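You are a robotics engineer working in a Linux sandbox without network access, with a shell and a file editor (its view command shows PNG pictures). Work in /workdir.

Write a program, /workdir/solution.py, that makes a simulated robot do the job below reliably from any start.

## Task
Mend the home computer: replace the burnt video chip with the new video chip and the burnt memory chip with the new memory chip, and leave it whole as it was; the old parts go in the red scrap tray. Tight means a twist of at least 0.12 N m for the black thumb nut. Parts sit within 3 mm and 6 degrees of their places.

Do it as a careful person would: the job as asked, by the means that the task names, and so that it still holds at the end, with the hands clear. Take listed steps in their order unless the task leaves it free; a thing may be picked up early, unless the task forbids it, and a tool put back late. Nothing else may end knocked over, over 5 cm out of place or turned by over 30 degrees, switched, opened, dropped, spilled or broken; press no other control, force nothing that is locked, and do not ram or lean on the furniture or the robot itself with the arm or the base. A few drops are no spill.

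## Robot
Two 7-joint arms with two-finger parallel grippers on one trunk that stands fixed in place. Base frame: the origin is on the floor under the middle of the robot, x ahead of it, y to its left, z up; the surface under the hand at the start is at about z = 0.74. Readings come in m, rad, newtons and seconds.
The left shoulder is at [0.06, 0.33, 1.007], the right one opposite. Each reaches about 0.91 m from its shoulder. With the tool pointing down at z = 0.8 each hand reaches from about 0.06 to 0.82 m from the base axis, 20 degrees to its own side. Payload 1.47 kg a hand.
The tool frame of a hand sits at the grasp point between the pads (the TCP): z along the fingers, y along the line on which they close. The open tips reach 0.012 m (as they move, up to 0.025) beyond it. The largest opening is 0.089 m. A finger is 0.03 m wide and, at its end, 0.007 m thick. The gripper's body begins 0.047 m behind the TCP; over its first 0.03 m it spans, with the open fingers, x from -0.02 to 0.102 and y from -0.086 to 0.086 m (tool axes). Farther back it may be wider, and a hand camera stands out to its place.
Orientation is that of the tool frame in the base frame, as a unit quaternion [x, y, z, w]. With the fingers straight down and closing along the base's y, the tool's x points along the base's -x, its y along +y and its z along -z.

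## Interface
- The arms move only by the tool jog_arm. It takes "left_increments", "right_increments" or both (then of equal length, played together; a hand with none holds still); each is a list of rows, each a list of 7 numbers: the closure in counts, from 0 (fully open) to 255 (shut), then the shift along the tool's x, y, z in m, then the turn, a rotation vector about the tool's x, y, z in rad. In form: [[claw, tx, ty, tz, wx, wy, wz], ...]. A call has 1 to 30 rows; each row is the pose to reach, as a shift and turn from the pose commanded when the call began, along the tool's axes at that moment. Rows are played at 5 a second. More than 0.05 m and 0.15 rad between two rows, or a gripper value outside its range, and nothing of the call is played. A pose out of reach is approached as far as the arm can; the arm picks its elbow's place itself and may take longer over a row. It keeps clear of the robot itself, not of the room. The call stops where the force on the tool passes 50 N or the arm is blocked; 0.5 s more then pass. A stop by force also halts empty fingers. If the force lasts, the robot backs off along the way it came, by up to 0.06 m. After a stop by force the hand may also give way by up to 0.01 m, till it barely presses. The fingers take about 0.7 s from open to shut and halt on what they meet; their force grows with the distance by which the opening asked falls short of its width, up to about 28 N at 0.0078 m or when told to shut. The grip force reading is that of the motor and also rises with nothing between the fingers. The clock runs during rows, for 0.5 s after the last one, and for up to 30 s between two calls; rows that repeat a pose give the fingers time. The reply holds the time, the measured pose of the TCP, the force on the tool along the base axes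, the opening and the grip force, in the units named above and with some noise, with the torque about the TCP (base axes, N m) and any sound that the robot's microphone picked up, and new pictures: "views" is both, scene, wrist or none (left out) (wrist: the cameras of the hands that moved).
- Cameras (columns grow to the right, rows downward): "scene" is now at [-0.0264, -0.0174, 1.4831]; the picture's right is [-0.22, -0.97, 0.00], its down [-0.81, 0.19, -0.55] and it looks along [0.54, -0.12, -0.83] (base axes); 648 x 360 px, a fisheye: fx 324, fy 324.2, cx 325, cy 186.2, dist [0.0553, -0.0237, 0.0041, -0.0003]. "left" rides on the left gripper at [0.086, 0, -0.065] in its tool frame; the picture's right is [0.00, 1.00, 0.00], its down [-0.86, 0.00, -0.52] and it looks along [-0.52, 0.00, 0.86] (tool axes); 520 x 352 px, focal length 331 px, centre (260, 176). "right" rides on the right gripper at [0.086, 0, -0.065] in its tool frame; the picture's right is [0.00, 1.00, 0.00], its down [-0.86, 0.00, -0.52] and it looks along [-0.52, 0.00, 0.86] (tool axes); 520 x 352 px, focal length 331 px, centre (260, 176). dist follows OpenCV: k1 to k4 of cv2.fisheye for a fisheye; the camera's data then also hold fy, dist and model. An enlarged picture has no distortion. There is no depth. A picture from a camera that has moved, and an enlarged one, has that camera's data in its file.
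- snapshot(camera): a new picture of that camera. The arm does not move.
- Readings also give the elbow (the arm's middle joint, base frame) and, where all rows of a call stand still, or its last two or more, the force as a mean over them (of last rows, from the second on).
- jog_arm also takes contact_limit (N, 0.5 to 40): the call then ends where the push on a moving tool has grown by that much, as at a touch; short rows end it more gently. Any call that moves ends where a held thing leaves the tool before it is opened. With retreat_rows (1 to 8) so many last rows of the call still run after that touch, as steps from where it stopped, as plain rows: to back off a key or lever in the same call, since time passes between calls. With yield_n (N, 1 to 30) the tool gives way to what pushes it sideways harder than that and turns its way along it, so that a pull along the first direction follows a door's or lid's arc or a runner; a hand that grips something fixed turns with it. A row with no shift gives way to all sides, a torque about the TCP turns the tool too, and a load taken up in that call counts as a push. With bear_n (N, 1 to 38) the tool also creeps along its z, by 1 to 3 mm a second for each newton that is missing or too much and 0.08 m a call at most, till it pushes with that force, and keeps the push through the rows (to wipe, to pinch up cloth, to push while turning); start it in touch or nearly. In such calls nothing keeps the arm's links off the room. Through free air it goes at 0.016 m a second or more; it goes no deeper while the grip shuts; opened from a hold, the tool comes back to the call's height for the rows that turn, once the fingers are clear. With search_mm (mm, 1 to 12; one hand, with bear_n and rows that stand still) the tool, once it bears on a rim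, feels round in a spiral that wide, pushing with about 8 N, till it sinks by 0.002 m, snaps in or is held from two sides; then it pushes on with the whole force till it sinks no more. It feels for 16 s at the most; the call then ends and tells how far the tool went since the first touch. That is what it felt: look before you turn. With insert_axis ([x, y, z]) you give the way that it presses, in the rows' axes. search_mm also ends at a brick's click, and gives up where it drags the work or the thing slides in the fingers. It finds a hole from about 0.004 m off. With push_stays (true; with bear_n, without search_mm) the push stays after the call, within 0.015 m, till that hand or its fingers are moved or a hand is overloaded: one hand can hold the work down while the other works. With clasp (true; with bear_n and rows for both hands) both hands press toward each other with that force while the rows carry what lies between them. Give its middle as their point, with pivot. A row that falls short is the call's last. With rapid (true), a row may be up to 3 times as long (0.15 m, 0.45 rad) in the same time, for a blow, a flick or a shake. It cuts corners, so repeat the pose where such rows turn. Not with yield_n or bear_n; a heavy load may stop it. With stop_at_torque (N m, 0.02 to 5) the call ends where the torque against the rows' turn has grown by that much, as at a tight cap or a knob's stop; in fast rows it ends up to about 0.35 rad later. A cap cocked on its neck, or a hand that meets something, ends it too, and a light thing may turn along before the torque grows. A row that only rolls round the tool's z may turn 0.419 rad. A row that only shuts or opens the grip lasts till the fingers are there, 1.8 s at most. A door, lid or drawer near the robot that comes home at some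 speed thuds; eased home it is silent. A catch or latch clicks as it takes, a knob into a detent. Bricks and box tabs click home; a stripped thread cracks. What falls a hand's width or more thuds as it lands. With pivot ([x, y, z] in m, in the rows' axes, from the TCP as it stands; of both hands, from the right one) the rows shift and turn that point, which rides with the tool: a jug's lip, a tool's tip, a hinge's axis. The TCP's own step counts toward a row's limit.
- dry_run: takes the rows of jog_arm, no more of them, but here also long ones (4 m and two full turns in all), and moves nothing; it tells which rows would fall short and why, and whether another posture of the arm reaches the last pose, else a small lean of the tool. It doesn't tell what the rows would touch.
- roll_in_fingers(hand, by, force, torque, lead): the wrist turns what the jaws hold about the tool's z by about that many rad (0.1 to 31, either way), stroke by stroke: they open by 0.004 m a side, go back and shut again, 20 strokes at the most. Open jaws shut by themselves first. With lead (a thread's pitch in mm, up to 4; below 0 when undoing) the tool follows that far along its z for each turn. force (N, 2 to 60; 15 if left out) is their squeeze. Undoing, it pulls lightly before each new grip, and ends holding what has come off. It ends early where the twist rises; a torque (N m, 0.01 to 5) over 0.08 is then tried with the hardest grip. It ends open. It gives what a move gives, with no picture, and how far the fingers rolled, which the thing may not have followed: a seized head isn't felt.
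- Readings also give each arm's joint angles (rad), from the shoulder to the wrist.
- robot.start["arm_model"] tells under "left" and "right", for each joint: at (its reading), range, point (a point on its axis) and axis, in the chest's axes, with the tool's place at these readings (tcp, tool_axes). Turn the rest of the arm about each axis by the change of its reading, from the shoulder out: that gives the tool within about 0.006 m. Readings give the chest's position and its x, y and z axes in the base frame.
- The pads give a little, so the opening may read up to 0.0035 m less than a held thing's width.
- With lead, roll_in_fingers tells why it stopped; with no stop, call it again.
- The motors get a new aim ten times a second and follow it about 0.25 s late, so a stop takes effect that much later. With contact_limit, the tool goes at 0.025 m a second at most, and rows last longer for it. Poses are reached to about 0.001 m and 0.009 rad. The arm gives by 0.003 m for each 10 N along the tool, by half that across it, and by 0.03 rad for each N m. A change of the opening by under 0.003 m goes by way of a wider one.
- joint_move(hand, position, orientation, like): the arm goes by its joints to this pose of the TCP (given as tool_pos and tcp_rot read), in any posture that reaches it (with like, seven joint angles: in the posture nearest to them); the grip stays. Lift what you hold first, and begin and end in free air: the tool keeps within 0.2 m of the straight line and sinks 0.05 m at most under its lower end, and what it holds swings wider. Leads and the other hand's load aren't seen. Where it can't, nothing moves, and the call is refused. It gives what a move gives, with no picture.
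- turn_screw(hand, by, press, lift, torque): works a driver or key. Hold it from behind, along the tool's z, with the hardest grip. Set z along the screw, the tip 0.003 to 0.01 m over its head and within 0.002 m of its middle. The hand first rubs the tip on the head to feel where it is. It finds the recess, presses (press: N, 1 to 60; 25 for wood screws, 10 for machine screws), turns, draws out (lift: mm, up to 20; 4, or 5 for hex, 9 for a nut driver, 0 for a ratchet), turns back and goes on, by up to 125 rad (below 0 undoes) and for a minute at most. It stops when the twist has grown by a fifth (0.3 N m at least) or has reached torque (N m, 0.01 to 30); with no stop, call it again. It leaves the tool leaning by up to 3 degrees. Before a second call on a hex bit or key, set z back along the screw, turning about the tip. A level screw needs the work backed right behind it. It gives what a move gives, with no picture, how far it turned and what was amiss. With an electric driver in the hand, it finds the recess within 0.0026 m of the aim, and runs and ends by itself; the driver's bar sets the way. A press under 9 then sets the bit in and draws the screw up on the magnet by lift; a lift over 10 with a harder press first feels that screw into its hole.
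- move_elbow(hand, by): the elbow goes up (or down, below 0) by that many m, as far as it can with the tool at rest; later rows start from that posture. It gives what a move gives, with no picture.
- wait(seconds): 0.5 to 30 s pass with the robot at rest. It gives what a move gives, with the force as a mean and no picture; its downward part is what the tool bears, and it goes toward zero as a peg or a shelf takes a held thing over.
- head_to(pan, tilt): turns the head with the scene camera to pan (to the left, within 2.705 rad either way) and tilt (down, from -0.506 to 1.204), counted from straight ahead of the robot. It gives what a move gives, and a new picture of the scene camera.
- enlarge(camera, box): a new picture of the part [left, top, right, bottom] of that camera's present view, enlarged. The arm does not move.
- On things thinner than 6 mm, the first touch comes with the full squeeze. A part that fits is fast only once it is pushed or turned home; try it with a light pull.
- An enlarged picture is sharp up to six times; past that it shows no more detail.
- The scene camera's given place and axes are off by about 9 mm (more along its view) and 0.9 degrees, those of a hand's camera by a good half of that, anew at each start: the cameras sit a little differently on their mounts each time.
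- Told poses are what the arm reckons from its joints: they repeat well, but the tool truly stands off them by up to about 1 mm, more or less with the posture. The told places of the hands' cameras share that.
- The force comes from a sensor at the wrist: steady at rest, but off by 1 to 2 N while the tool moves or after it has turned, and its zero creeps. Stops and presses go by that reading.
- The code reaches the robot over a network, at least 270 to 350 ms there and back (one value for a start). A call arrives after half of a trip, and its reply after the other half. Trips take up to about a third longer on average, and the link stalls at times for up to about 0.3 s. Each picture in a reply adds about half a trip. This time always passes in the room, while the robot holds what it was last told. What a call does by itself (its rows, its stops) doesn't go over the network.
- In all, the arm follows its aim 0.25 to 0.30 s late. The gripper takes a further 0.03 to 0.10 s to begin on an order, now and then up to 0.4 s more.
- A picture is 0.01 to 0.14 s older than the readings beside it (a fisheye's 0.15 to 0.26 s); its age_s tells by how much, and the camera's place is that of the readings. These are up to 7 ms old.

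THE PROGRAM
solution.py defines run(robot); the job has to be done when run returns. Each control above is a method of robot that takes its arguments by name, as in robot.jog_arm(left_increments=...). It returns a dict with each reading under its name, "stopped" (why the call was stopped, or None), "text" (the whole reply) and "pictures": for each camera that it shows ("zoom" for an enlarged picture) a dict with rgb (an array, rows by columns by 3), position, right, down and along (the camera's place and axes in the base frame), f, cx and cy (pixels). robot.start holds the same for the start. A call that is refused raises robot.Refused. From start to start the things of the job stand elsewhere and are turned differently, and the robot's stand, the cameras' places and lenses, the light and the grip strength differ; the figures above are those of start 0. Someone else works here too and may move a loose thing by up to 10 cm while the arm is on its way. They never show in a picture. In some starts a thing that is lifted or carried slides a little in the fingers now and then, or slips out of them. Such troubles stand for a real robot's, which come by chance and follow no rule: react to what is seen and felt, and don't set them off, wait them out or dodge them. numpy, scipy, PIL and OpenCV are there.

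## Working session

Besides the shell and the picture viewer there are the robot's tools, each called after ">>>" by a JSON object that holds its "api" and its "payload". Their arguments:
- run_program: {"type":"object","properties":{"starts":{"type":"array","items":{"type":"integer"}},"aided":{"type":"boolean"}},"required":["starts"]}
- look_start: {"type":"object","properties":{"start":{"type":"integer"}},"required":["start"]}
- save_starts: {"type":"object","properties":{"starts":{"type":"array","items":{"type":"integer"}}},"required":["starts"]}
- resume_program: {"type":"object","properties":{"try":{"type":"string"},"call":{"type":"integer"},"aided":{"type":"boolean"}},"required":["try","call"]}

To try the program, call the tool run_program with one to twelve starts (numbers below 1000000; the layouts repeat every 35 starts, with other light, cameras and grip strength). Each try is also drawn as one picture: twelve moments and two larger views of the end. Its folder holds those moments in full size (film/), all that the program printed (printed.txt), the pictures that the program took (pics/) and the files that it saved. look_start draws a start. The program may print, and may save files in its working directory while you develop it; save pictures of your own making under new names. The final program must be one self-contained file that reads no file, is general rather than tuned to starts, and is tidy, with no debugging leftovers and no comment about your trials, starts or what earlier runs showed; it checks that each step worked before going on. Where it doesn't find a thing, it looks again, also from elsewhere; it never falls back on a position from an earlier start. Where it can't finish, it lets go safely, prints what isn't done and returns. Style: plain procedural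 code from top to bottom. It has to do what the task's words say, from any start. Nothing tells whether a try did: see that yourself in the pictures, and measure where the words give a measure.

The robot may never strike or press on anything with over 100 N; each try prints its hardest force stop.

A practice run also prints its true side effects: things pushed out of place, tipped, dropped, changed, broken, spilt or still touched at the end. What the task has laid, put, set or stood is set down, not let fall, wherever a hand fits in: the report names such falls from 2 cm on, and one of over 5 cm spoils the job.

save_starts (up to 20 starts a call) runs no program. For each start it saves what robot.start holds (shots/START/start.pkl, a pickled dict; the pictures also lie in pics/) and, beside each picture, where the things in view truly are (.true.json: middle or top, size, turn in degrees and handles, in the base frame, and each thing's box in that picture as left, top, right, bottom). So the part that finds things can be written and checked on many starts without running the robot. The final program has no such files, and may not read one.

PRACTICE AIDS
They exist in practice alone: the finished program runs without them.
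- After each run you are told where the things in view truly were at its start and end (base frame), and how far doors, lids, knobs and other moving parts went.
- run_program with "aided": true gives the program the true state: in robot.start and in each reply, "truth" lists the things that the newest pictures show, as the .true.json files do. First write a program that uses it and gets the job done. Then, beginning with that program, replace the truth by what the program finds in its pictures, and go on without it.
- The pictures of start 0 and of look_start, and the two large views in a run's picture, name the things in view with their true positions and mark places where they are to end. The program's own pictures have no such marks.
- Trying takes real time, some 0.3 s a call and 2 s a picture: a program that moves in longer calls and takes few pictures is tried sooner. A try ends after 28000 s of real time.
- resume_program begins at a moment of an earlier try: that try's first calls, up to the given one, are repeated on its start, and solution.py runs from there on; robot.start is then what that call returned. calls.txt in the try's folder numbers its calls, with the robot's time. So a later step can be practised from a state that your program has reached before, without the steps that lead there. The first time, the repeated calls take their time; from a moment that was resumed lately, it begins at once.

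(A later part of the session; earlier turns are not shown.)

```bash
cd /workdir && cat src/d_finding.py
```

```text
# ---------------------------------------------------------------- finding things

ALL_ROUND = np.arange(-180, 180, 15) * DEG
SURVEYS = []  # the head's view of the bench at the start, and once the shield is off


def hidden_by(view, names):
    """The pixels that those of the named things take up whose place is sure."""
    return paint([project(view, placed(THINGS[name]["pose"], corners_of(THINGS[name]["shapes"])))
                  for name in names if THINGS[name]["sure"]], view["clear"].shape) > 0


def look(robot, hand, name=None, pose=None, margin=0.0):
    """A picture from a hand at rest; with a name, enlarged round that thing at pose.

    The nuts are all alike, so in the picture of one the others are left out.
    """
    check = note(robot.wait(seconds=0.5))
    if HELD:
        check_hold(robot, check, tool_of(hand))
    if name is None:
        return view_from(robot.snapshot(camera=hand)["pictures"][hand], hand)
    whole = FIRST_VIEW[hand]
    pose = whole["tool"] @ between(tool_of(hand), pose)
    pixels = project(whole, placed(pose, THINGS[name]["bounds"]))
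    size = np.array(whole["clear"].shape[::-1])
    share = min(((np.ptp(pixels, axis=0) + 2 * margin * pixels_per_metre(whole, pose)) / size).max(), 1)
    corner = np.clip((pixels.min(axis=0) + pixels.max(axis=0) - share * size) / 2, 0, (1 - share) * size)
    window = [int(value) for value in (*corner, *(corner + share * size))]
    view = view_from(robot.enlarge(camera=hand, box=window)["pictures"]["zoom"], hand)
    if name in STUDS:
        view["clear"] &= ~hidden_by(view, [other for other in STUDS if other != name])
    return view


def survey(robot):
    """With the arms out of the way, the head's view of the bench, then of its two halves."""
    for hand in SIDE:
        rest(robot, hand)
    note(robot.head_to(pan=0.0, tilt=0.9))
    note(robot.wait(seconds=0.5))
    return [view_from(robot.enlarge(camera="scene", box=window)["pictures"]["zoom"], "scene")
            for window in ([165, 26, 485, 346], [150, 90, 350, 290], [300, 90, 500, 290])]


def stances(name, pose):
    """The pose, then the other ways in which the thing may lie at that place."""
    shapes = THINGS[name]["shapes"]
    corners, poses = corners_of(shapes), [pose]
    for tilt in THINGS[name]["tilts"]:
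        other = frame(middle_of(shapes, pose), np.array(tilt) * DEG) @ frame(-middle_of(shapes, frame()))
        if abs(other[2, :3] - pose[2, :3]).max() > 0.1:
            sag = placed(pose, corners)[:, 2].min() - placed(other, corners)[:, 2].min()
            poses.append(moved(other, UP * sag))
    return poses


def seen_at(view, pixel, z):
    """The point at height z that the view shows at this pixel."""
    eye = eye_of(view)
    ray = eye[:3, :3] @ np.append((pixel - view["centre"]) / view["f"], 1)
    return eye[:3, 3] + ray * (z - eye[2, 3]) / ray[2]


def aimed_at(view):
    """The place on the bench that the view is centred on."""
    return frame(seen_at(view, np.array(view["clear"].shape[::-1]) / 2, BENCH_Z))


def explained(view, name, pose):
    """Whether what the view shows at pose is known to be a different part."""
    others = [middle_of(thing["shapes"], thing["pose"]) for other, thing in THINGS.items()
              if other not in (name, "shield") and "seat" in thing and thing["sure"]]
    others += [placed(THINGS["computer"]["pose"], np.array([x, y, 18]) * MM) for x, y, _, _ in OTHER_CHIPS]
    gaps = project(view, np.array(others)) - project(view, middle_of(THINGS[name]["shapes"], pose))
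    return np.linalg.norm(gaps, axis=1).min() < 0.011 * pixels_per_metre(view, pose)


def worth_a_look(poses):
    """Those of the poses that lie round the computer, and not where an earlier one does."""
    kept = []
    for pose in poses:
        if (apart(pose, THINGS["computer"]["pose"]) < WORK_RADIUS and in_work_space(pose[:3, 3])
                and all(apart(pose, other) > 0.025 for other in kept)):
            kept.append(pose)
    return kept


def candidates(views, name, tumbled):
    """Poses at which the views show something like the thing, best first."""
    shapes, found = THINGS[name]["shapes"], []
    for view in views:
        middle = aimed_at(view)
        reach = min(0.6 * view["clear"].shape[1] / pixels_per_metre(view, middle), 0.42)
        spots = [entry for stance in (stances(name, middle) if tumbled else [middle])
                 for entry in spot(view, shapes, stance, reach, np.pi, 6)]
        if tumbled and name.endswith("chip"):
            spots += [(0.5 + score, pose)
                      for score, pose in spot_pins(view, shapes, middle[:3, 3] + UP * 0.012, 0.7 * reach)]
        found += [(score, pose) for score, pose in spots if score > 0.4 and not explained(view, name, pose)]
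    return worth_a_look(pose for _, pose in sorted(found, key=first, reverse=True))


def changes(view, name):
    """Places at which the head sees something new that is no other part, nearest the thing first."""
    before = SURVEYS[0 if THINGS["shield"]["seated"] else -1]
    changed = np.linalg.norm(tones(view["rgb"]) - tones(before["rgb"]), axis=2) > 0.15
    known = hidden_by(view, [other for other in THINGS if "seat" in THINGS[other] and other not in (name, "shield")])
    changed = np.uint8(changed) & ~cv2.dilate(np.uint8(known), np.ones((7, 7)))
    _, _, stats, centres = cv2.connectedComponentsWithStats(cv2.erode(changed, np.ones((2, 2))))
    poses = []
    for centre in centres[1:][stats[1:, cv2.CC_STAT_AREA] > 12]:
        ray = (seen_at(view, centre, BENCH_Z + height) for height in np.arange(57, 0, -4) * MM)
        place = next(place for place in ray if place[2] < ground_at(place, name) + 8 * MM)
        poses.append(frame(place - UP * 5 * MM))
    last = THINGS["computer" if THINGS[name]["pose"] is None else name]["pose"]
    return worth_a_look(sorted(poses, key=lambda pose: apart(pose, last)))


def map_bench(view):
    """Map the wide even patches round the computer: there is nothing lying on those.

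    Away from the computer, any wide patch that isn't one of them is taken to stand high.
    """
    computer = THINGS["computer"]["pose"]
    ground, valid = from_above(view, frame(MAP_MIDDLE), MAP_REACH, MAP_CELL)
    ground = cv2.GaussianBlur(ground, (0, 0), 1.0)
    step = np.sqrt((np.array(np.gradient(ground, axis=(0, 1))) ** 2).sum(axis=(0, 3)))
    even = cv2.erode(np.uint8((step < 0.025) & valid), np.ones((5, 5)))
    _, patches, stats, _ = cv2.connectedComponentsWithStats(even, connectivity=4)
    columns, rows = cells(placed(computer, lattice(box(-170, 170, -140, 100, 0, 0), 0.01))).T
    BENCH["bare"] = np.uint8(np.isin(patches, [patch for patch in set(patches[rows, columns]) - {0}
                                               if stats[patch, cv2.CC_STAT_AREA] * MAP_CELL ** 2 > 0.03]))
    offsets = map_points(MAP_REACH, MAP_CELL) + MAP_MIDDLE - computer[:3, 3]
    clutter = cv2.morphologyEx(valid & ~BENCH["bare"], cv2.MORPH_OPEN, np.ones((17, 17)))
    BENCH["heights"][(clutter > 0) & (abs(offsets[..., 1]) > 0.32)] = BENCH_Z + CLUTTER_HEIGHT


def hover(robot, hand, name, pose, yaw, back=0.0):
    """Bring the hand's camera over a thing, as near as the things round it allow."""
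    place = pose[:3, 3] + UP * (THINGS[name]["top"] + 0.055)
    place[0] = min(place[0], THINGS["computer"]["pose"][0, 3] + WORK_DEPTH - 0.05) - back
    goal = in_reach(hand, pointing(place, yaw))
    opening = None if HELD else FULL_OPENING
    room = clearance(height_map(12 * MM), goal, hand_points(opening or 0.0))
    travel(robot, hand, moved(goal, UP * max(0.02 - room, 0)), opening)


def best_stance(views, name, pose):
    """The pose, or a way of lying round the same middle that fits the views better."""
    shapes = THINGS[name]["shapes"]
    score = np.mean([quality(view, shapes, pose) for view in views])
    middle = frame(middle_of(shapes, pose), UP * yaw_of(pose))
    for tilt, turn in itertools.product(THINGS[name]["tilts"], ALL_ROUND[::2]):
        if score < BEYOND_DOUBT:
            trial = middle @ frame(turn=UP * turn) @ frame(turn=np.array(tilt) * DEG)
            trial = refine(views, shapes, trial @ frame(-middle_of(shapes, frame())), FREE)
            rival = np.mean([quality(view, shapes, trial) for view in views])
            score, pose = max((score, pose), (rival, trial), key=first)
    return score, pose


def examine(robot, name, guess, sure=False, turn=0.0):
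    """Measure a thing near guess with a hand's camera; None if it isn't there.

    One view will do for a thing that is still where it surely was; else two are combined.
    """
    hand, shapes, enough = hand_for(guess), THINGS[name]["shapes"], THINGS[name]["enough"]
    views, poses = [], []
    for back in (0.0, 0.03):
        hover(robot, hand, name, guess, usual_yaw(hand) + SIDE[hand] * turn, back)
        view = look(robot, hand, name, guess, 0.03)
        if views:
            pose = sight(view, shapes, [guess], 0.02, 15 * DEG)
        else:
            pose = sight(view, shapes, stances(name, guess), 0.03, np.pi)
        score = quality(view, shapes, pose)
        if sure and not views:
            still = refine([view], shapes, guess, FLAT)
            if quality(view, shapes, still) > max(enough, score - 0.05):
                return still
        if score < enough - 0.2:
            return None
        views.append(view)
        poses.append(pose)
        guess, turn = pose, turn + 60 * DEG
    score, pose = best_stance(views, name, combine(views, shapes, poses, guess, FREE))
    alike = [sum(likeness(view, kind, pose) for view in views) for kind in (shapes, *THINGS[name]["rivals"])]
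    if score < enough or np.argmax(alike) > 0 or (name.endswith("chip") and tilt_of(pose) > 65 * DEG):
        return None
    pose = levelled(pose, 6 * DEG if THINGS[name]["tilts"] else np.pi)
    gap = clearance(height_map(0, name), pose, corners_of(shapes))
    if abs(gap) < 3 * MM and tilt_of(pose) < DEG and not THINGS[name].get("seated"):
        pose = refine(views, shapes, moved(pose, -UP * gap), FLAT)
    return pose


def examine_pins(robot, name, guess):
    """Measure an overturned chip near guess from three sides; None if it isn't there."""
    hand, shapes, views = hand_for(guess), THINGS[name]["shapes"], []
    for turn in np.array([0, 65, 130]) * DEG:
        hover(robot, hand, name, guess, usual_yaw(hand) + SIDE[hand] * turn)
        views.append(look(robot, hand, name, guess, 0.04))
    spots = [(score - 0.3 * explained(views[0], name, pose), pose)
             for score, pose in spot_pins(views[0], shapes, middle_of(shapes, guess), 0.03)]
    score, pose = max((combine_pins(views, shapes, pose) for _, pose in sorted(spots, key=first)[-3:]), key=first)
    if score < 0.25:
        return None
    flat = overturned(shapes, middle_of(shapes, pose), yaw_of(pose))[3]
    gap = clearance(height_map(0, name), flat, lattice(THINGS[name]["bounds"] * [1, 0.5, 1], 4 * MM))
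    return moved(flat, -UP * gap) if abs(gap) < 2.5 * MM and angle_between(flat, pose) < 16 * DEG else pose


def guesses(robot, name):
    """Places at which to look for a thing: where it was, then from ever wider searches."""
    last, computer = THINGS[name]["pose"], THINGS["computer"]["pose"]
    stations = [] if last is None else [last]
    yield from stations
    if not HELD:
        views = survey(robot)
        yield from changes(views[0], name)[:10] + candidates(views[1:], name, False)[:2]
        stations += [computer @ frame((x, y, 0)) for x, y in (
            (0, 0.12), (0, -0.05), (-0.17, 0.14), (-0.17, -0.12), (0.15, 0.12), (0.15, -0.1))]
    for station in stations:
        hand, height = hand_for(station), 0.08 if HELD else 0.15
        goal = pointing(at_height(station, BENCH_Z + height)[:3, 3], usual_yaw(hand))
        travel(robot, hand, goal, None if HELD else FULL_OPENING)
        yield from candidates([look(robot, hand)], name, True)[:2]


def locate(robot, name):
    """Measure where a thing is now, searching for it if it isn't where it was."""
    thing = THINGS[name]
    for count, guess in enumerate(guesses(robot, name)):
        pose = examine(robot, name, guess, thing["sure"] and not count, (count % 2) * 60 * DEG)
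        if pose is None and name.endswith("chip"):
            pose = examine_pins(robot, name, guess)
        if pose is not None:
            thing.update(pose=pose, sure=True)
            return pose
    raise Setback(f"the {name} is nowhere to be seen")


def feel_height(robot, hand, computer):
    """Touch the shield's top to learn at what height this hand truly is."""
    spot = placed(computer, np.array([-48 * SIDE[hand], 0, SHIELD_TOP + 30]) * MM)
    travel(robot, hand, pointing(spot + UP * tip_reach(0), usual_yaw(hand)), 0.0)
    for _ in range(3):
        touched = feel_down(robot, hand, 0.04, 4)
        tips = placed(tool_of(hand), np.vstack(finger_blocks(0)))[:, 2].min()
        error = BENCH_Z + SHIELD_TOP * MM - tips
        if touched and abs(error) < 8 * MM:
            BIAS[hand][2] += error
            AIM[hand] = moved(AIM[hand], UP * error)
            return
    raise Setback(f"the {hand} hand did not feel the shield")


def calibrate(robot, hand):
    """Find how the hand's camera sits on its mount from views of the shut computer.

    Gives the computer's pose as this hand reckons it.
    """
    shapes, computer = shut_computer_shapes(), THINGS["computer"]["pose"]
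    views, poses = [], []
    for x, y, height, turn in ((0, 0, 130, 0), (-35, -35, 100, -30), (30, 35, 100, 0), (-20, 30, 120, 75),
                               (-20, -10, 110, 150), (-30, 10, 140, 120), (0, -20, 140, 40), (-10, 20, 150, -15)):
        place = computer[:3, 3] + np.array([x, y * SIDE[hand], height]) * MM
        travel(robot, hand, pointing(place, usual_yaw(hand) + SIDE[hand] * turn * DEG), FULL_OPENING)
        view = look(robot, hand)
        by_slots = sight(view, shifted(shield_shapes(), 0, 0, 12), [computer], 0.05, 15 * DEG)
        pose = sight(view, shapes, [by_slots, computer], 0.05, 15 * DEG)
        if support(view, shapes, pose) < 0.75:
            continue
        if not views:
            computer = THINGS["computer"]["pose"] = at_height(levelled(pose), BENCH_Z)
            before = BIAS[hand].copy()
            feel_height(robot, hand, computer)
            view["told"] = moved(view["told"], BIAS[hand] - before)
        views.append(view)
        poses.append(pose)
        if len(views) >= 5:
            agreed = combine(views, shapes, poses, computer, FLAT, hand)
            if sum(support(view, shapes, agreed) > 0.7 for view in views) >= 5:
                return agreed
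            LENS[hand] = np.zeros(7)
    raise Setback(f"the {hand} hand does not see the computer well")


def place_computer(pose):
    """Enter the computer at this pose, with its parts in their seats."""
    THINGS["computer"].update(pose=pose, sure=True)
    for name, thing in THINGS.items():
        if "seat" in thing and not name.startswith("new"):
            thing.update(pose=seat_of(name), sure=True, seated=True)


def get_bearings(robot):
    """Find the computer, bring all cameras into agreement on it, and spot the loose things."""
    views, shapes = survey(robot), shut_computer_shapes()
    score, seen = spot(views[0], shapes, aimed_at(views[0]), 0.4, np.pi, 1)[0]
    if score < 0.3:
        raise Setback("the computer is nowhere to be seen")
    place_computer(seen)
    main = hand_for(seen)
    other = next(hand for hand in SIDE if hand != main)
    reckoned = calibrate(robot, other)
    place_computer(reckoned)
    place_computer(calibrate(robot, main))
    computer = THINGS["computer"]["pose"]
    BIAS[other] += (computer - reckoned)[:3, 3]
    AIM[other] = moved(AIM[other], (computer - reckoned)[:3, 3])
    BIAS["scene"] += (computer - seen)[:3, 3]
    for view in views:
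        view["told"] = moved(view["told"], (computer - seen)[:3, 3])
    map_bench(views[0])
    SURVEYS.append(views[0])
    for name, thing in THINGS.items():
        if thing["pose"] is None:
            thing["pose"] = next(iter(candidates(views[1:], name, False)), None)
```

```bash
cd /workdir && cat src/e_handling.py
```

```text
# ---------------------------------------------------------------- taking and setting down

LEANS = np.arange(-30, 61, 6) * DEG  # away from the camera, whose housing is in the way
PLAY = 10 * MM  # by how much the fingers stand wider than a part before and after they hold it


def proper_grips(name):
    """The tool poses, in the part's frame, with which the part goes into its seat."""
    thing = THINGS[name]
    place = thing["hold"].mean(axis=0) * [1, 1, 0] + UP * (thing["tips"] + tip_reach(np.ptp(thing["hold"][:, 1])))
    return [pointing(place, yaw) for yaw in np.arange(0, 360, 45 if name in STUDS else 180) * DEG]


def plumb_strain(hand, pose):
    """The strain of a pose from which the tool may hardly lean, even when a little higher."""
    reached = in_reach(hand, moved(pose, UP * 0.015))
    return strain(hand, reached) + 10 * angle_between(reached, pose) if angle_between(reached, pose) < 4.2 * DEG else np.inf


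def onward_strain(hand, name):
    """How awkward for this hand the place is at which the part is to end."""
    if name.startswith("burnt"):
        return 8 * max(-spare_reach(hand, pointing(THINGS["scrap tray"]["pose"][:3, 3], 0)), 0)
    return plumb_strain(hand, pointing(seat_of(name)[:3, 3] + UP * 0.03, usual_yaw(hand)))


def plan_proper_grip(name):
    """(hand, tool pose, width) to take the part as it goes into its seat; None if it can't be."""
    thing, heights = THINGS[name], height_map(2 * MM, name)
    width = np.ptp(thing["hold"][:, 1])
    points = hand_points(width + PLAY)
    plans = []
    for hand, grip in itertools.product(SIDE, proper_grips(name)):
        tool, at_seat = thing["pose"] @ grip, seat_of(name) @ grip
        if name in STUDS:
            at_seat = pointing(at_seat[:3, 3], usual_yaw(hand))
        cost = plumb_strain(hand, tool)
        if name.startswith("burnt"):
            cost += onward_strain(hand, name)
        else:
            cost += plumb_strain(hand, at_seat) + 0.1 * angle_between(tool, at_seat)
        if cost < np.inf and tilt_of(thing["pose"]) < DEG and clearance(heights, tool, points) > MM:
            plans.append((cost, hand, in_reach(hand, tool), width))
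    return min(plans, key=first)[1:] if plans else None


def righting(grip):
    """The tool's roll and lean at which a part held with this grip is as upright as it can be."""
    x, y, z = grip[:3, 2]
    return np.clip(-np.arcsin(np.clip(y, -1, 1)), -0.5, 0.5), np.clip(np.arctan2(x, -z), LEANS[0], LEANS[-1])


def grip_directions(name):
    """Ways to close on a part, as (cost, axis of the part, tool pose with the TCP at its middle).

    A way costs more where it is askew to the part, or leaves it tumbled or standing on end.
    """
    thing = THINGS[name]
    middle = placed(thing["pose"], thing["hold"].mean(axis=0))
    for axis, sign, twist in itertools.product(range(3), (1, -1), np.array([0, -10, 10, -30, 30]) * DEG):
        across = sign * thing["pose"][:3, axis]
        slope = np.arcsin(np.clip(across[2], -1, 1))
        if abs(slope) > 45 * DEG:
            continue
        for roll, lean in itertools.product(np.array([0, -8, 8, -16, 16, -28, 28]) * DEG, LEANS):
            tool = leaned(middle, np.arctan2(across[1], across[0]) + np.pi / 2 + twist, roll - slope, lean)
            grip = between(tool, thing["pose"])
            stance = leaned(middle, 0, *righting(grip)) @ grip
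            tumbled = (4 * tilt_of(stance) + 2 * abs(stance[2, 0])) * ("burnt" not in name)
            yield 2 * abs(twist) + 2 * abs(roll) + 0.1 * (axis != 1) + tumbled, axis, tool


def plan_any_grip(name, failed):
    """(hand, tool pose, width) of the easiest grip that holds the part, to move it elsewhere."""
    thing = THINGS[name]
    with_part, without_part = height_map(2 * MM), height_map(2 * MM, name)
    sizes, solid = np.ptp(thing["hold"], axis=0), lattice(thing["hold"], MM)
    height = np.ptp(placed(thing["pose"], solid)[:, 2])
    hands = [(hand_points(size + PLAY), hand_points(size)) for size in sizes]
    pads = [lattice(box(-15, 15, 0, 0, -20, 0), 2 * MM) + UP * tip_reach(size) for size in sizes]
    faces = [[placed(thing["pose"], solid[solid[:, axis] == end]) for end in set(thing["hold"][:, axis])]
             for axis in range(3)]
    onward = {hand: onward_strain(hand, name) if name.startswith("burnt") else 0 for hand in SIDE}
    plans = []
    for cost, axis, tool in grip_directions(name):
        lows = pads[axis] @ tool[2, :3]
        tool = tool @ frame(-pads[axis][lows < lows.min() + sizes.min()].mean(axis=0))
        cost += sum(np.exp(-3 * angle_between(between(thing["pose"], tool), old)) for old in failed)
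        for hand in SIDE:
            effort, sideways = cost + strain(hand, tool) + onward[hand], np.cross(UP, tool[:3, 1])
            plans += [(effort + 25 * abs(aside), hand, axis, moved(tool, sideways * aside))
                      for aside in np.array([0, -6, 6, -12, 12, -18, 18]) * MM if effort < np.inf]
    best = (np.inf, None)
    for cost, hand, axis, tool in sorted(plans, key=first):
        if cost > best[0]:
            break
        rise = UP - tool[2, 1] * tool[:3, 1]
        tool = moved(tool, -rise * height / 2)
        for _ in range(3):
            room = min(clearance(with_part, tool, hands[axis][0]), clearance(without_part, tool, hands[axis][1]))
            tool = moved(tool, rise / rise[2] * max(MM - room, 0))
        touching = [placed(np.linalg.inv(tool), face) for face in faces[axis]]
        area = min(((abs(face[:, 0]) < FINGER_HALF_WIDTH) & (face[:, 2] < tip_reach(sizes[axis]))).sum()
                   for face in touching) * MM ** 2
        firmness = area / np.delete(sizes, axis).min() ** 2
        if room > 0 and firmness > 0.35 and spare_reach(hand, tool) > 0:
            best = min(best, (cost + 3 * max(0.8 - firmness, 0), (hand, tool, sizes[axis])), key=first)
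    if best[1] is None:
        raise Setback(f"no grip reaches the {name}")
    return best[1]


def locate_with_neighbours(robot, name):
    """Measure where a loose part is, and the tray and the pad if they may be in the way."""
    locate(robot, name)
    for other in ("scrap tray", "chip pad"):
        near = THINGS[other]
        if not near["sure"] and near["pose"] is not None and apart(near["pose"], THINGS[name]["pose"]) < 0.12:
            pose = examine(robot, other, near["pose"])
            near.update(pose=near["pose"] if pose is None else pose, sure=True)
            locate(robot, name)


def take(robot, name, failed):
    """Close the fingers on a part and lift it a little; failed holds the grips tried in vain."""
    thing = THINGS[name]
    if failed or not thing["seated"]:
        locate_with_neighbours(robot, name)
        thing["seated"] &= bool(apart(thing["pose"], seat_of(name)) < 3 * MM)
    if thing["seated"]:
        thing["pose"] = seat_of(name)
    proper = plan_proper_grip(name) if thing["seated"] or len(failed) % 3 < 2 else None
    hand, tool, width = proper or plan_any_grip(name, failed)
    if proper and name in STUDS:
        thing["pose"] = frame(thing["pose"][:3, 3], UP * yaw_and_lean(tool)[0])
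    failed.append(between(thing["pose"], tool))
    travel(robot, hand, moved(tool, UP * 0.02), width + PLAY)
    if not glide(robot, hand, tool, contact_limit=5):
        settle(robot, hand, tool)
    elif tool_of(hand)[2, 3] < tool[2, 3] + 2 * MM:
        glide(robot, hand, moved(tool_of(hand), UP * 0.5 * MM))
    else:
        raise Setback(f"the fingers met something on their way to the {name}")
    grip = between(tool_of(hand), thing["pose"])
    set_opening(robot, hand, 0.0)
    if abs(READING[hand + "_opening"] - width) > (min(4 * MM, 0.6 * width) if proper else 0.6 * width):
        set_opening(robot, hand, width + PLAY)
        raise Setback(f"the fingers missed the {name}")
    HELD.update(hand=hand, name=name, grip=grip, width=width, proper=bool(proper))
    if thing["seated"] and name in STUDS:
        unscrew(robot, hand)
    if glide(robot, hand, in_reach(hand, at_height(AIM[hand], tool[2, 3] + 0.016)), contact_limit=20):
        release(robot)
        thing["seated"] = True
        raise Setback(f"the {name} does not come free")
    thing["seated"] = False
    failed.clear()


def release(robot):
    """Open the fingers and draw them up off the part."""
    hand, name = HELD["hand"], HELD["name"]
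    THINGS[name].update(pose=levelled(tool_of(hand) @ HELD["grip"], 50 * DEG), sure=HELD["proper"])
    HELD.clear()
    set_opening(robot, hand, min(READING[hand + "_opening"] + PLAY + 2 * MM, FULL_OPENING))
    glide(robot, hand, in_reach(hand, moved(AIM[hand], UP * 0.03)))


def resting_tool(tool, place):
    """The tool pose, turned like tool, at which the held part rests with its middle over place."""
    shapes, part = THINGS[HELD["name"]]["shapes"], tool @ HELD["grip"]
    return moved(tool, place - (*middle_of(shapes, part)[:2], placed(part, corners_of(shapes))[:, 2].min()))


def set_down(robot, tool):
    """Lower the held part to about this tool pose, till it is felt to rest, and let go."""
    hand, name = HELD["hand"], HELD["name"]
    travel(robot, hand, moved(tool, UP * 0.055))
    if spare_reach(hand, moved(tool, UP * 0.055)) < 0:
        glide(robot, hand, in_reach(hand, moved(tool, UP * 0.02)))
    for _ in range(3):
        touched = glide(robot, hand, moved(tool, -UP * 0.018), contact_limit=3.5)
        if touched and tool_of(hand)[2, 3] < tool[2, 3] + (3 if HELD["proper"] else 6) * MM:
            break
    if not touched or tool_of(hand)[2, 3] > tool[2, 3] + 0.012:
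        raise Setback(f"the {name} did not come to rest where it should")
    release(robot)
    pose, corners = THINGS[name]["pose"], corners_of(THINGS[name]["shapes"])
    THINGS[name]["pose"] = moved(pose, -UP * clearance(height_map(0, name), pose, corners))


def free_places(name):
    """Bare places on the bench with room for the part and the fingers, nearest its seat first."""
    bare = BENCH["bare"] & (height_map(0) < BENCH_Z + MM)
    room = cv2.distanceTransform(bare, cv2.DIST_L2, 5) * MAP_CELL
    places = lattice(box(-300, 300, -400, 400, 0, 0), 0.015) + at_height(seat_of(name), BENCH_Z)[:3, 3]
    columns, rows = cells(places).T
    places = places[room[rows, columns] > max(THINGS[name]["radius"] + 0.012, 0.045)]
    return sorted(places, key=lambda place: apart(frame(place), seat_of(name)))


def plan_free_place():
    """The tool pose that stands the held part where it is easy to take to its seat."""
    hand, name = HELD["hand"], HELD["name"]
    seat, heights = seat_of(name), height_map(6 * MM)
    least = min(onward_strain(side, name) for side in SIDE)
    fitters = [side for side in SIDE if onward_strain(side, name) <= least + 0.5]
    points = hand_points(READING[hand + "_opening"] + PLAY)
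    best = (np.inf, None)
    for place in free_places(name):
        distance = 5 * apart(frame(place), seat)
        if distance < best[0] and any(0.05 < spare_reach(side, pointing(place, 0)) < 0.38 for side in fitters):
            for yaw in ALL_ROUND[::2]:
                tool = resting_tool(leaned(place, yaw, *righting(HELD["grip"])), place)
                tool = moved(tool, UP * max(BENCH_Z - placed(tool, points)[:, 2].min(), 0))
                askew = abs(wrapped(yaw_of(tool @ HELD["grip"]) - yaw_of(seat))) * (name not in STUDS)
                cost = distance + strain(hand, tool) - (np.pi - tilt_of(tool)) + 0.3 * askew
                if cost < best[0] and clearance(heights, tool, points) > -MM:
                    best = (cost, tool)
    if best[1] is None:
        raise Setback(f"there is no free place for the {name}")
    return best[1]


def put_aside(robot):
    """Stand the held part on a free place; a place at which that fails isn't tried again."""
    tool = plan_free_place()
    cell = cells((tool @ HELD["grip"])[None, :3, 3])[0]
    try:
        set_down(robot, tool)
    except Setback:
        cv2.circle(BENCH["bare"], cell.tolist(), 10, 0, -1)
        raise


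def plan_tray_place():
    """The tool pose that lays the held chip in the tray, tipped as little as reach allows.

    The fingers, or at worst the chip, may come down on the chip that is already there.
    """
    hand, tray, heights = HELD["hand"], THINGS["scrap tray"]["pose"], height_map(6 * MM)
    chip = placed(HELD["grip"], lattice(THINGS[HELD["name"]]["bounds"], 8 * MM))
    points = np.vstack([hand_points(READING[hand + "_opening"] + PLAY + 2 * MM), chip])
    plans = []
    for yaw, lean in itertools.product(ALL_ROUND, np.arange(-42, 57, 7) * DEG):
        over_origin = resting_tool(leaned((0, 0, 0), yaw, 0, lean), np.zeros(3))
        effort = abs((over_origin @ HELD["grip"])[2, 0]) + 0.1 * abs(wrapped(yaw - yaw_and_lean(AIM[hand])[0]))
        for place in lattice(box(-36, 36, -18, 18, TRAY_FLOOR, TRAY_FLOOR), 0.0095):
            tool = moved(over_origin, placed(tray, place))
            if spare_reach(hand, moved(tool, UP * 0.01)) > 0:
                plans.append((effort + strain(hand, tool) + 2 * np.hypot(abs(place[0]) - 0.024, place[1]), tool))
    best = (np.inf, None)
    for cost, tool in sorted(plans, key=first):
        if cost < best[0]:
            columns, rows = cells(placed(tool, chip)).T
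            under = heights[rows, columns].max() - tray[2, 3] - TRAY_FLOOR * MM
            lift = max(-clearance(heights, tool, points), 0)
            if max(under, lift) < 0.012:
                best = min(best, (cost + 150 * under + 60 * lift, moved(tool, UP * lift)), key=first)
    if best[1] is None:
        raise Setback("there is no place within reach in the scrap tray")
    return best[1]


def in_tray(name):
    place = between(THINGS["scrap tray"]["pose"], THINGS[name]["pose"])[:3, 3]
    return (abs(place) < THINGS["scrap tray"]["bounds"].max(axis=0) - 6 * MM).all()


# ---------------------------------------------------------------- fitting parts

THREAD_PITCH, THREAD_LENGTH = 0.8 * MM, 4.8 * MM
TIGHT = 0.18


def inspect_grip(robot):
    """Measure how the part sits in the fingers; tells whether it can be fitted like that."""
    hand, name = HELD["hand"], HELD["name"]
    shapes, doubt = THINGS[name]["shapes"], SLID_DOWN if name in STUDS else GRIPPED
    view = look(robot, hand, name, tool_of(hand) @ HELD["grip"], 0.012)
    poses = [refine([view], shapes, moved(view["tool"] @ HELD["grip"], -UP * slide * MM), doubt)
             for slide in (0, -2, 2, 4, 6, 8)]
    scores = [quality(view, shapes, pose) - 0.01 * count for count, pose in enumerate(poses)]
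    if max(scores) < THINGS[name]["enough"]:
        return False
    HELD["grip"] = between(view["tool"], poses[np.argmax(scores)])
    return HELD["grip"][2, 2] < -np.cos(5 * DEG)


def insert(robot):
    """Bring the held part into its seat, or a nut onto its stud; tells whether it went in."""
    hand, name = HELD["hand"], HELD["name"]
    seat, entry = seat_of(name), THINGS[name]["entry"]
    home = THREAD_LENGTH if name in STUDS else 0.0
    if name in STUDS:
        seat = moved(seat, turn=UP * (usual_yaw(hand) - yaw_of(seat @ np.linalg.inv(HELD["grip"]))))

    def over_seat(shift):
        tool = in_reach(hand, moved(seat, shift) @ np.linalg.inv(HELD["grip"]))
        return moved(tool, (moved(seat, shift) - tool @ HELD["grip"])[:3, 3])

    travel(robot, hand, over_seat(UP * (entry + 0.012)))
    ring = [(0, 0, 0)] + [1.3 * MM * np.array([np.cos(a), np.sin(a), 0])
                          for a in np.array([90, 270, 30, 210, 150, 330]) * DEG]
    for count, shift in enumerate(ring):
        if count in (0, 3) and not inspect_grip(robot):
            return False
        above = over_seat(shift + UP * (entry + 3 * MM))
        glide(robot, hand, above)
        settle(robot, hand, above)
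        SOUNDS.clear()
        for force in (4, 6):
            glide(robot, hand, moved(above, -UP * (entry + 7 * MM - home)), contact_limit=force)
            height = (tool_of(hand) @ HELD["grip"] - seat)[2, 3]
            if height < home + 1.5 * MM or any("snap" in sound for sound in SOUNDS):
                return True
        glide(robot, hand, above)
    return False


def roll(robot, hand, wrist, lead=0.0, regrip=False, **options):
    """Roll the tool till its last joint is at wrist, following a thread of that lead.

    With regrip the fingers let go for the roll and shut again after it.
    """
    angle = wrist_of(hand) - wrist
    opening = READING[hand + "_opening"] + PLAY if regrip else 0.0
    rows = [(opening, UP * lead * turn / (2 * np.pi), UP * turn)
            for turn in np.linspace(0, angle, int(abs(angle) / 0.415) + 2)]
    return jog(robot, hand, rows + [(0.0, *rows[-1][1:])] if regrip else rows[1:], **options)


def unscrew(robot, hand):
    """Turn the held nut stroke by stroke till a light pull lifts it."""
    turned = 0.0
    for stroke in range(14):
        if stroke:
            roll(robot, hand, -WRIST_RANGE, regrip=True)
        turned += WRIST_RANGE - wrist_of(hand)
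        roll(robot, hand, WRIST_RANGE, THREAD_PITCH * (stroke < 8))
        if turned / (2 * np.pi) * THREAD_PITCH > THREAD_LENGTH:
            on_stud = AIM[hand]
            glide(robot, hand, moved(on_stud, UP * 5 * MM), contact_limit=5)
            if tool_of(hand)[2, 3] > on_stud[2, 3] + 3 * MM:
                return
            glide(robot, hand, on_stud)


def screw_on(robot):
    """Turn the held nut down its stud till it is tight, and let go."""
    hand, name = HELD["hand"], HELD["name"]
    grip = proper_grips(name)[0]
    centred = in_reach(hand, pointing((seat_of(name) @ grip)[:3, 3] + UP * THREAD_LENGTH, usual_yaw(hand)))
    set_opening(robot, hand, READING[hand + "_opening"] + PLAY)
    settle(robot, hand, centred)
    set_opening(robot, hand, 0.0)
    HELD["grip"] = np.linalg.inv(grip)
    glide(robot, hand, moved(centred, -UP * MM))
    tight = 0
    for stroke in range(14):
        if stroke:
            roll(robot, hand, WRIST_RANGE, regrip=True)
        start = wrist_of(hand)
        reply = roll(robot, hand, -WRIST_RANGE, THREAD_PITCH * (stroke < 7), stop_at_torque=TIGHT)
        tight = bool(reply["stopped"]) * (1 + tight * (start - wrist_of(hand) < 0.6))
        if tight == 2:
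            break
    release(robot)
    if tight < 2:
        raise Setback(f"the {name} does not get tight")


# ---------------------------------------------------------------- the job

def take_off(robot, name, failed):
    """Take a part off the computer and stand it on the bench."""
    take(robot, name, failed)
    put_aside(robot)
    if name == "shield":
        SURVEYS.append(survey(robot)[0])


def scrap(robot, name, failed):
    """Pull a burnt chip and lay it in the scrap tray."""
    if not THINGS["scrap tray"]["sure"]:
        locate(robot, "scrap tray")
    take(robot, name, failed)
    tray = THINGS["scrap tray"]
    try:
        locate(robot, "scrap tray")
    except Setback:
        tray["sure"] = False
        raise
    set_down(robot, plan_tray_place())
    THINGS[name]["sure"] = False
    locate(robot, name)
    if not in_tray(name):
        raise Setback(f"the {name} is not in the tray")


def fit(robot, name, failed):
    """Take a part, by way of a free place if it lies awkwardly, and make it fast in its seat."""
    thing = THINGS[name]
    take(robot, name, failed)
    for _ in range(3):
        if not HELD["proper"]:
            put_aside(robot)
            take(robot, name, failed)
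    if not (HELD["proper"] and insert(robot)):
        raise Setback(f"the {name} needs a better grip")
    if name in STUDS:
        screw_on(robot)
    else:
        release(robot)
    thing.update(pose=seat_of(name), sure=True, seated=True)
    error = between(seat_of(name), locate(robot, name))
    if np.linalg.norm(error[:3, 3]) > 2 * MM or angle_between(error, frame()) > 4 * DEG and name not in STUDS:
        thing["seated"] = name in STUDS and apart(error, frame()) < 3 * MM
        raise Setback(f"the {name} does not sit right")


def let_go(robot):
    """Get rid of a held part safely: on a free place, or else on whatever is under it."""
    try:
        if HELD:
            put_aside(robot)
    except Setback as setback:
        print("Setback:", setback)
        if HELD:
            feel_down(robot, HELD["hand"], 0.12, 4)
            release(robot)


def attempt(robot, step, *arguments):
    """Do a step, again after each setback; tells whether it got done."""
    for _ in range(8):
        try:
            let_go(robot)
            step(robot, *arguments)
            return True
        except (Setback, robot.Refused) as setback:
            print("Setback:", setback)
    return False


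def wake_up(robot):
    for table in (READING, SOUNDS, HELD, SURVEYS):
        table.clear()
    note(robot.start)
    list_things()
    BENCH["heights"] = np.float32(map_points(MAP_REACH, MAP_CELL)[..., 2] + BENCH_Z)
    for camera in (*SIDE, "scene"):
        BIAS[camera], LENS[camera] = np.zeros(3), np.zeros(7)
    for hand in SIDE:
        joint = robot.start["arm_model"][hand]["point"][0]
        SHOULDER[hand] = READING["chest position"] + np.array(joint) @ READING["chest axes"]
        AIM[hand], OPENING[hand] = tool_of(hand), FULL_OPENING
        FIRST_VIEW[hand] = view_from(robot.start["pictures"][hand], hand)


def run(robot):
    wake_up(robot)
    steps = [(take_off, name) for name in (*STUDS, "shield")]
    for kind, cover in (("video", "heat sink"), ("memory", "clock board")):
        steps += [(take_off, cover), (scrap, f"burnt {kind} chip"), (fit, f"new {kind} chip"), (fit, cover)]
    steps += [(fit, name) for name in ("shield", *STUDS)]
    for step, name in list(steps) if attempt(robot, get_bearings) else ():
        if attempt(robot, step, name, []):
            steps.remove((step, name))
        elif THINGS[name]["seated"] or (step is fit and name not in STUDS):
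            break
    for hand in SIDE:
        attempt(robot, rest, hand)
    for step, name in steps:
        print("Not done:", step.__name__.replace("_", " "), "the", name)
    if not steps:
        print("Both chips are replaced and the computer is shut again.")
```

```bash
cd /workdir && cat dev_tail.py dv.py lg.sh mv.sh x_drop.py; cat ed.py; ls runs | tail -30
```

```text
# ================= development only =================
import pickle, builtins, time, traceback, functools
np.set_printoptions(precision=1, suppress=True, linewidth=200)
DEV = {"n": 0, "depth": 0, "truth": {}, "t0": time.time()}
def LOG(*a):
    with open('log.txt', 'a') as f: builtins.print(f"{READING.get('t',0):6.1f}" + ' ' * (1+DEV['depth']), *a, file=f, sep=' ')
def print(*a):
    key = str(a[:2] if a[0] == 'Setback:' else a[0])
    if key not in DEV: builtins.print(round(READING.get('t',0)), *a)
    DEV[key] = 1; LOG('PRINT', *a)
def SH(x):
    if isinstance(x, np.ndarray) and x.shape == (4, 4):
        t = tilt_of(x) / DEG
        return '(%.1f %.1f %.1f y%.1f t%.1f)' % (*(x[:3, 3] * 1000), yaw_of(x) / DEG, t if t<110 else t-180)
    if isinstance(x, (float, np.floating)): return '%.4f' % x
    if isinstance(x, dict): return 'view%s' % x.get('n') if 'told' in x else '{..}'
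    if isinstance(x, (list, tuple)): return '[' + ' '.join(SH(y) for y in x[:4]) + ']' if len(x) and not isinstance(x[0], tuple) else '[..]'
    if isinstance(x, (str, int, bool, np.bool_)) or x is None: return str(x)
    return ''
def TRUE(name):
    key = {'shield': 'tin shield', 'computer': 'tin shield'}.get(name, 'thumb nut' if 'nut' in name else name)
    return ' '.join('T[%s y%s t%s z%s]' % (np.round(np.array(t['centre']) * 1000).astype(int), t.get('yaw'), t.get('tilt'), t.get('foot_top_z')) for t in READING.get('truth') or [] if key in t['name'] and 'centre' in t and 'goal' not in t['name'])
def spy(fn, after=None, before=False):
    f = globals()[fn]
    @functools.wraps(f)
    def g(*a, **k):
        args = ' '.join(SH(x) for x in a).strip()
        if before: LOG('>', fn, args); DEV['depth'] += 1
        t = time.process_time()
        try: r = f(*a, **k)
        finally: DEV['depth'] -= before
        t = time.process_time() - t
        LOG(fn, args, '->', SH(r), after(r, *a, **k) if after else '', 'cpu%.1f' % t if t > 1.5 and not before else '')
        return r
    globals()[fn] = g
_view_from = view_from
def view_from(picture, camera):
    v = _view_from(picture, camera); v['n'] = DEV['n']; DEV['n'] += 1
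    pickle.dump(dict(pic=picture, view={k: x for k, x in v.items() if k != 'rgb'}, lens={k: x.copy() for k, x in LENS.items()}, truth=DEV.get('last'), t=READING.get('t'), held=dict(HELD), bias={k: x.copy() for k, x in BIAS.items()},
                     things={k: (t['pose'], t['sure'], t.get('seated')) for k, t in THINGS.items()}), open('v%03d.pkl' % v['n'], 'wb'))
    return v
class Proxy:
    def __init__(s, robot): s.r = robot; s.start = robot.start; s.Refused = robot.Refused; s.calls = 0
    def __getattr__(s, name):
        def call(**k):
            r = getattr(s.r, name)(**k); s.calls += 1; DEV['calls'] = s.calls
            if r.get('pictures') and r.get('truth') is not None: DEV['last'] = READING['truth'] = r['truth']
            skip = ('left_', 'right_', 'chest', 'head p', 't:', 'left joints', 'right joints')
            extra = ' | '.join(l for l in r['text'].split('\n') if not l.startswith(skip)).replace('the force on the tool changed by as much as was asked', 'TOUCH').replace("; the commanded pose now lies on the row's line, as far along as the tool got", '')
            if name == 'joint_move': LOG('joint_move', k['hand'], READING[k['hand'] + '_joint angles'], r[k['hand'] + '_joint angles'])
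            if name == 'jog_arm':
                h = 'left' if 'left_increments' in k else 'right'
                with open('moves.txt', 'a') as f: builtins.print(s.calls, r['t'], h[0], len(k[h + '_increments']), k[h + '_increments'][-1][0], {a: b for a, b in k.items() if 'incr' not in a} or '', SH(frame(r[h + '_tool_pos'] + BIAS[h], Rotation.from_quat(r[h + '_tcp_rot']).as_rotvec())), 'F', r[h + '_force'], 'Mz', r[h + '_moment'][2], 'op', r[h + '_opening'], r[h + '_gripper_force'], 'j', ' '.join('%.1f'%x for x in r[h + '_joint angles']), extra[:200], file=f)
            if any(w in extra for w in ('reach', 'left the', 'blocked', 'thud', 'crack', 'passed')) and name not in ('enlarge','snapshot'): LOG('!!', s.calls, extra[:250])
            return r
        return call
spy('sight', lambda r, v, s, *a, **k: 'sup %.2f like %.2f' % (support(v, s, r), likeness(v, s, r)))
spy('combine', lambda r, vs, s, *a, **k: ' '.join('%.2f/%.2f' % (support(v, s, r), likeness(v, s, r)) for v in vs))
spy('examine', lambda r, robot, name, *a, **k: TRUE(name))
spy('calibrate', lambda r, robot, h: '%s bias %s %s' % (LENS[h] * 1000, BIAS[h] * 1000, TRUE('computer')), True)
spy('get_bearings', lambda r, robot: ' '.join(n + SH(THINGS[n]['pose']) for n in THINGS if not THINGS[n]['sure']) + str({k: b * 1000 for k, b in BIAS.items()}), True)
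spy('inspect_grip', lambda r, robot: SH(HELD['grip']) + SH(tool_of(HELD['hand']) @ HELD['grip']) + TRUE(HELD['name']))
spy('examine_pins', lambda r, robot, name, *a, **k: TRUE(name))
spy('combine_pins')
for _f in ('changes', 'candidates', 'plan_proper_grip', 'plan_any_grip', 'plan_tray_place', 'plan_free_place', 'insert', 'unscrew', 'screw_on'): spy(_f)
spy('set_down')
spy('take', lambda r, *a: SH(HELD['grip']) + ' op %s' % READING[HELD['hand'] + '_opening'])
def _saved(fn):
    f = globals()[fn]
    @functools.wraps(f)
    def g(robot, name, *a):
        LOG('>>>', fn, name, 'call', DEV.get('calls'), 'real', round(time.time() - DEV['t0']))
        pickle.dump({k: globals()[k] for k in ('THINGS', 'SHOULDER', 'AIM', 'OPENING', 'BIAS', 'HELD', 'BENCH', 'LENS', 'SURVEYS')}, open('s%04d.pkl' % DEV['calls'], 'wb'))
        return f(robot, name, *a)
    globals()[fn] = g
for _f in ('take_off', 'scrap', 'fit'): _saved(_f)
_run = run
def run(robot):
    try: _run(Proxy(robot))
    except Exception: print(traceback.format_exc()[-900:])
    LOG('END real', round(time.time() - DEV['t0']), 'pictures', DEV['n'])
import pickle,glob,sys,os,time
for f in sorted(glob.glob('src/*.py')): exec(compile(open(f).read(),f,'exec'))
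np.set_printoptions(precision=2,suppress=True,linewidth=170)
list_things(); BENCH['heights']=np.float32(map_points(MAP_REACH, MAP_CELL)[..., 2] + BENCH_Z)
def load(run,n):
    d=pickle.load(open(f'runs/{run}/v{n:03}.pkl','rb')); v=dict(d['view']); v['d']=d
    v['rgb']=cv2.GaussianBlur(d['pic']['rgb'].astype(np.float32),(0,0),0.7)
    LENS.update(d['lens']); BIAS.update(d['bias']); HELD.clear(); HELD.update(d['held'])
    for k,(p,s,se) in d['things'].items():
        if k in THINGS: THINGS[k].update(pose=p,sure=s,seated=se)
    return v
def draw(v,items=(),k=1):
    im=cv2.resize((255*(v['d']['pic']['rgb'][:,:,::-1]/255.)**0.75).astype('u1'),None,fx=k,fy=k,interpolation=cv2.INTER_CUBIC)
    for shapes,pose in items:
        if isinstance(shapes,str): shapes=THINGS[shapes]['shapes']
        m=trace(v,shapes,pose,1e-3)
        for p in project(v,placed(pose,m['points'])): cv2.circle(im,tuple(int(x) for x in np.round((p+.5)*k-.5)),1 if k>1 else 0,(0,0,255),-1)
    return im
def P(x,y,z,yaw=-90): return frame(np.array((x,y,z))*MM,(0,0,yaw*DEG))
def sh(T): return np.append(T[:3,3]*1000,[yaw_of(T)/DEG,tilt_of(T)/DEG])
def grid(ims,cols,f='tmp/a.png',size=None):
    size=size or ims[0].shape[1::-1]
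    ims=[cv2.resize(i,size,interpolation=cv2.INTER_AREA) for i in ims]; ims+=[0*ims[0]]*(-len(ims)%cols)
    cv2.imwrite(f,np.vstack([np.hstack(ims[i:i+cols]) for i in range(0,len(ims),cols)]))
def state(run,call=None):
    fs=sorted(glob.glob(f'runs/{run}/s*.pkl')); f=fs[-1] if call is None else f'runs/{run}/s{call:04}.pkl'
    d=pickle.load(open(f,'rb')); list_things()
    for k,t in d.pop('THINGS').items(): THINGS[k].update({a:t[a] for a in ('pose','sure','seated') if a in t})
    if 'PLAIN' in d: BENCH['bare']=d.pop('PLAIN')['bench']
    SURVEYS[:]=d.pop('SURVEYS',[])
    for k,x in d.items(): globals()[k].clear(); globals()[k].update(x)
#!/bin/bash
# lg.sh run t0 t1 [grep -v pattern]
awk -v a=$2 -v b=$3 '$1>=a && $1<=b' runs/$1/log.txt | grep -v "${4:-zzzz}" | sed -E 's/(sight view[0-9]+|combine \[[^]]*\]).* -> /\1 -> /; s/ t0\.0\)/)/g; s/  +/ /g' | cut -c1-${W:-230}
#!/bin/bash
awk -v a=$2 -v b=$3 '$2>=a && $2<=b' runs/$1/moves.txt | sed -E "s/\{'contact_limit': /{c/; s/stopped in row [0-9]+ \((left|right) hand\)://; s/  +/ /g" | cut -c1-${W:-170}

def _run(robot):
    wake_up(robot); get_bearings(robot)
    rng = np.random.default_rng(int(abs(robot.start['left_tool_pos'][0]) * 1e4))
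    def truths(name):
        key = {'shield': 'tin shield'}.get(name, 'thumb nut' if 'nut' in name else name)
        return [t for t in READING.get('truth') or [] if key in t['name'] and 'centre' in t and 'goal' not in t['name']]
    def drop(name):
        take(robot, name, [])
        hand = HELD['hand']
        dest = THINGS['scrap tray']['pose'] if 'burnt' in name else seat_of(name) if 'new' in name else plan_free_place()
        share = rng.uniform(0, 1.05)
        p = AIM[hand][:3, 3] * (1 - share) + dest[:3, 3] * share
        p[2] = 0.85
        goal = pointing(p, usual_yaw(hand) + rng.uniform(-1, 1))
        travel(robot, hand, goal)
        if rng.uniform() < 0.65 and name != 'shield':
            for _ in range(30):
                g = leaned(p + UP * 0.01, yaw_of(goal), rng.uniform(-0.8, 0.8), rng.uniform(-0.3, 0.7))
                if strain(hand, g) < 2.5 and clearance(height_map(0.012), g, hand_points(0.03)) > 0.008:
                    glide(robot, hand, g); break
        at = tool_of(hand) @ HELD['grip']
        HELD.clear()
        set_opening(robot, hand, READING[hand + '_opening'] + rng.uniform(4, 14) * MM)
        set_opening(robot, hand, FULL_OPENING)
        glide(robot, hand, in_reach(hand, moved(goal, UP * 0.05)))
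        THINGS[name].update(pose=frame((*at[:2, 3], BENCH_Z), UP * yaw_of(at)), sure=False, seated=False)
        n0 = DEV['n']; survey(robot); robot.snapshot(camera='scene')
        ts = [t for t in truths(name) if all(np.hypot(*(np.array(t['centre'][:2]) - THINGS[o]['pose'][:2, 3])) > 0.008 for o in STUDS if o != name)]
        ts.sort(key=lambda t: np.hypot(*(np.array(t['centre'][:2]) - at[:2, 3])))
        if not ts: LOG('CASE lost', name); THINGS[name]['pose'] = None; return
        c = np.array(ts[0]['centre'])
        THINGS[name].update(pose=frame((*c[:2], ts[0]['foot_top_z'][0]), UP * ts[0].get('yaw', 0) * DEG))
        if np.hypot(*(c[:2] - THINGS['computer']['pose'][:2, 3])) > 0.33 or c[2] < 0.73: LOG('CASE far', name, ts[0], SH(at)); return
        guess = frame((*(c[:2] + rng.normal(0, 0.006, 2)), BENCH_Z), UP * rng.uniform(-3, 3))
        guess = moved(guess, -UP * clearance(height_map(0, name), guess, np.zeros((1, 3))))
        hand = hand_for(guess); n1 = DEV['n']
        for back, turn, g in ((0, 0, guess), (0.03, 60, THINGS[name]['pose']), (0.0, 130, THINGS[name]['pose'])):
            hover(robot, hand, name, g, usual_yaw(hand) + SIDE[hand] * turn * DEG, back)
            look(robot, hand, name, g, 0.03)
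        now = min(truths(name) or ts, key=lambda t: np.linalg.norm(np.array(t['centre']) - c))
        pickle.dump(dict(name=name, survey=n0, first=n1, guess=guess, at=at, truth=now), open('c%03d.pkl' % n1, 'wb'))
        LOG('CASE', name, n1, SH(at), now)
        THINGS[name]['sure'] = True
    def safe(f, *a):
        try: f(*a)
        except (Setback, robot.Refused) as e:
            print('Setback:', e); let_go(robot)
    for name in STUDS: safe(drop, name)
    if rng.uniform() < 0.3:
        safe(drop, 'shield'); THINGS['shield']['sure'] = False
    if not attempt(robot, take_off, 'shield', []): return
    survey(robot)
    for name in ('heat sink', 'burnt video chip', 'new video chip', 'clock board', 'burnt memory chip', 'new memory chip'): safe(drop, name)
import glob,re
def rep(old,new,count=1):
    hits=[f for f in sorted(glob.glob('src/*.py'))+['dev_tail.py'] if old in open(f).read()]
    assert len(hits)==1,(hits,old)
    s=open(hits[0]).read(); assert count==0 or s.count(old)==count,(s.count(old),old)
    open(hits[0],'w').write(s.replace(old,new))
def fn(name,new):
    """replace a whole top-level function"""
    for f in sorted(glob.glob('src/*.py')):
        s=open(f).read(); m=re.search(r'^def %s\(.*?(?=^\S|\Z)'%name,s,re.S|re.M) if False else re.search(r'^def %s\([^\n]*\n(?:[ \t][^\n]*\n|\n)*'%name,s,re.M)
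        if m:
            open(f,'w').write(s[:m.start()]+(new.strip('\n')+'\n\n\n' if new.strip() else '')+s[m.end():]); return
    raise KeyError(name)
013_start5
013_start9
014_start25
014_start4
015_start25
016_start0
016_start10
016_start11
016_start14
016_start19
016_start2
016_start20
016_start23
016_start3
016_start33
016_start5
016_start9
017_start1
017_start13
017_start16
017_start18
017_start22
017_start26
017_start27
017_start28
017_start29
017_start30
017_start31
017_start7
018_start3
```

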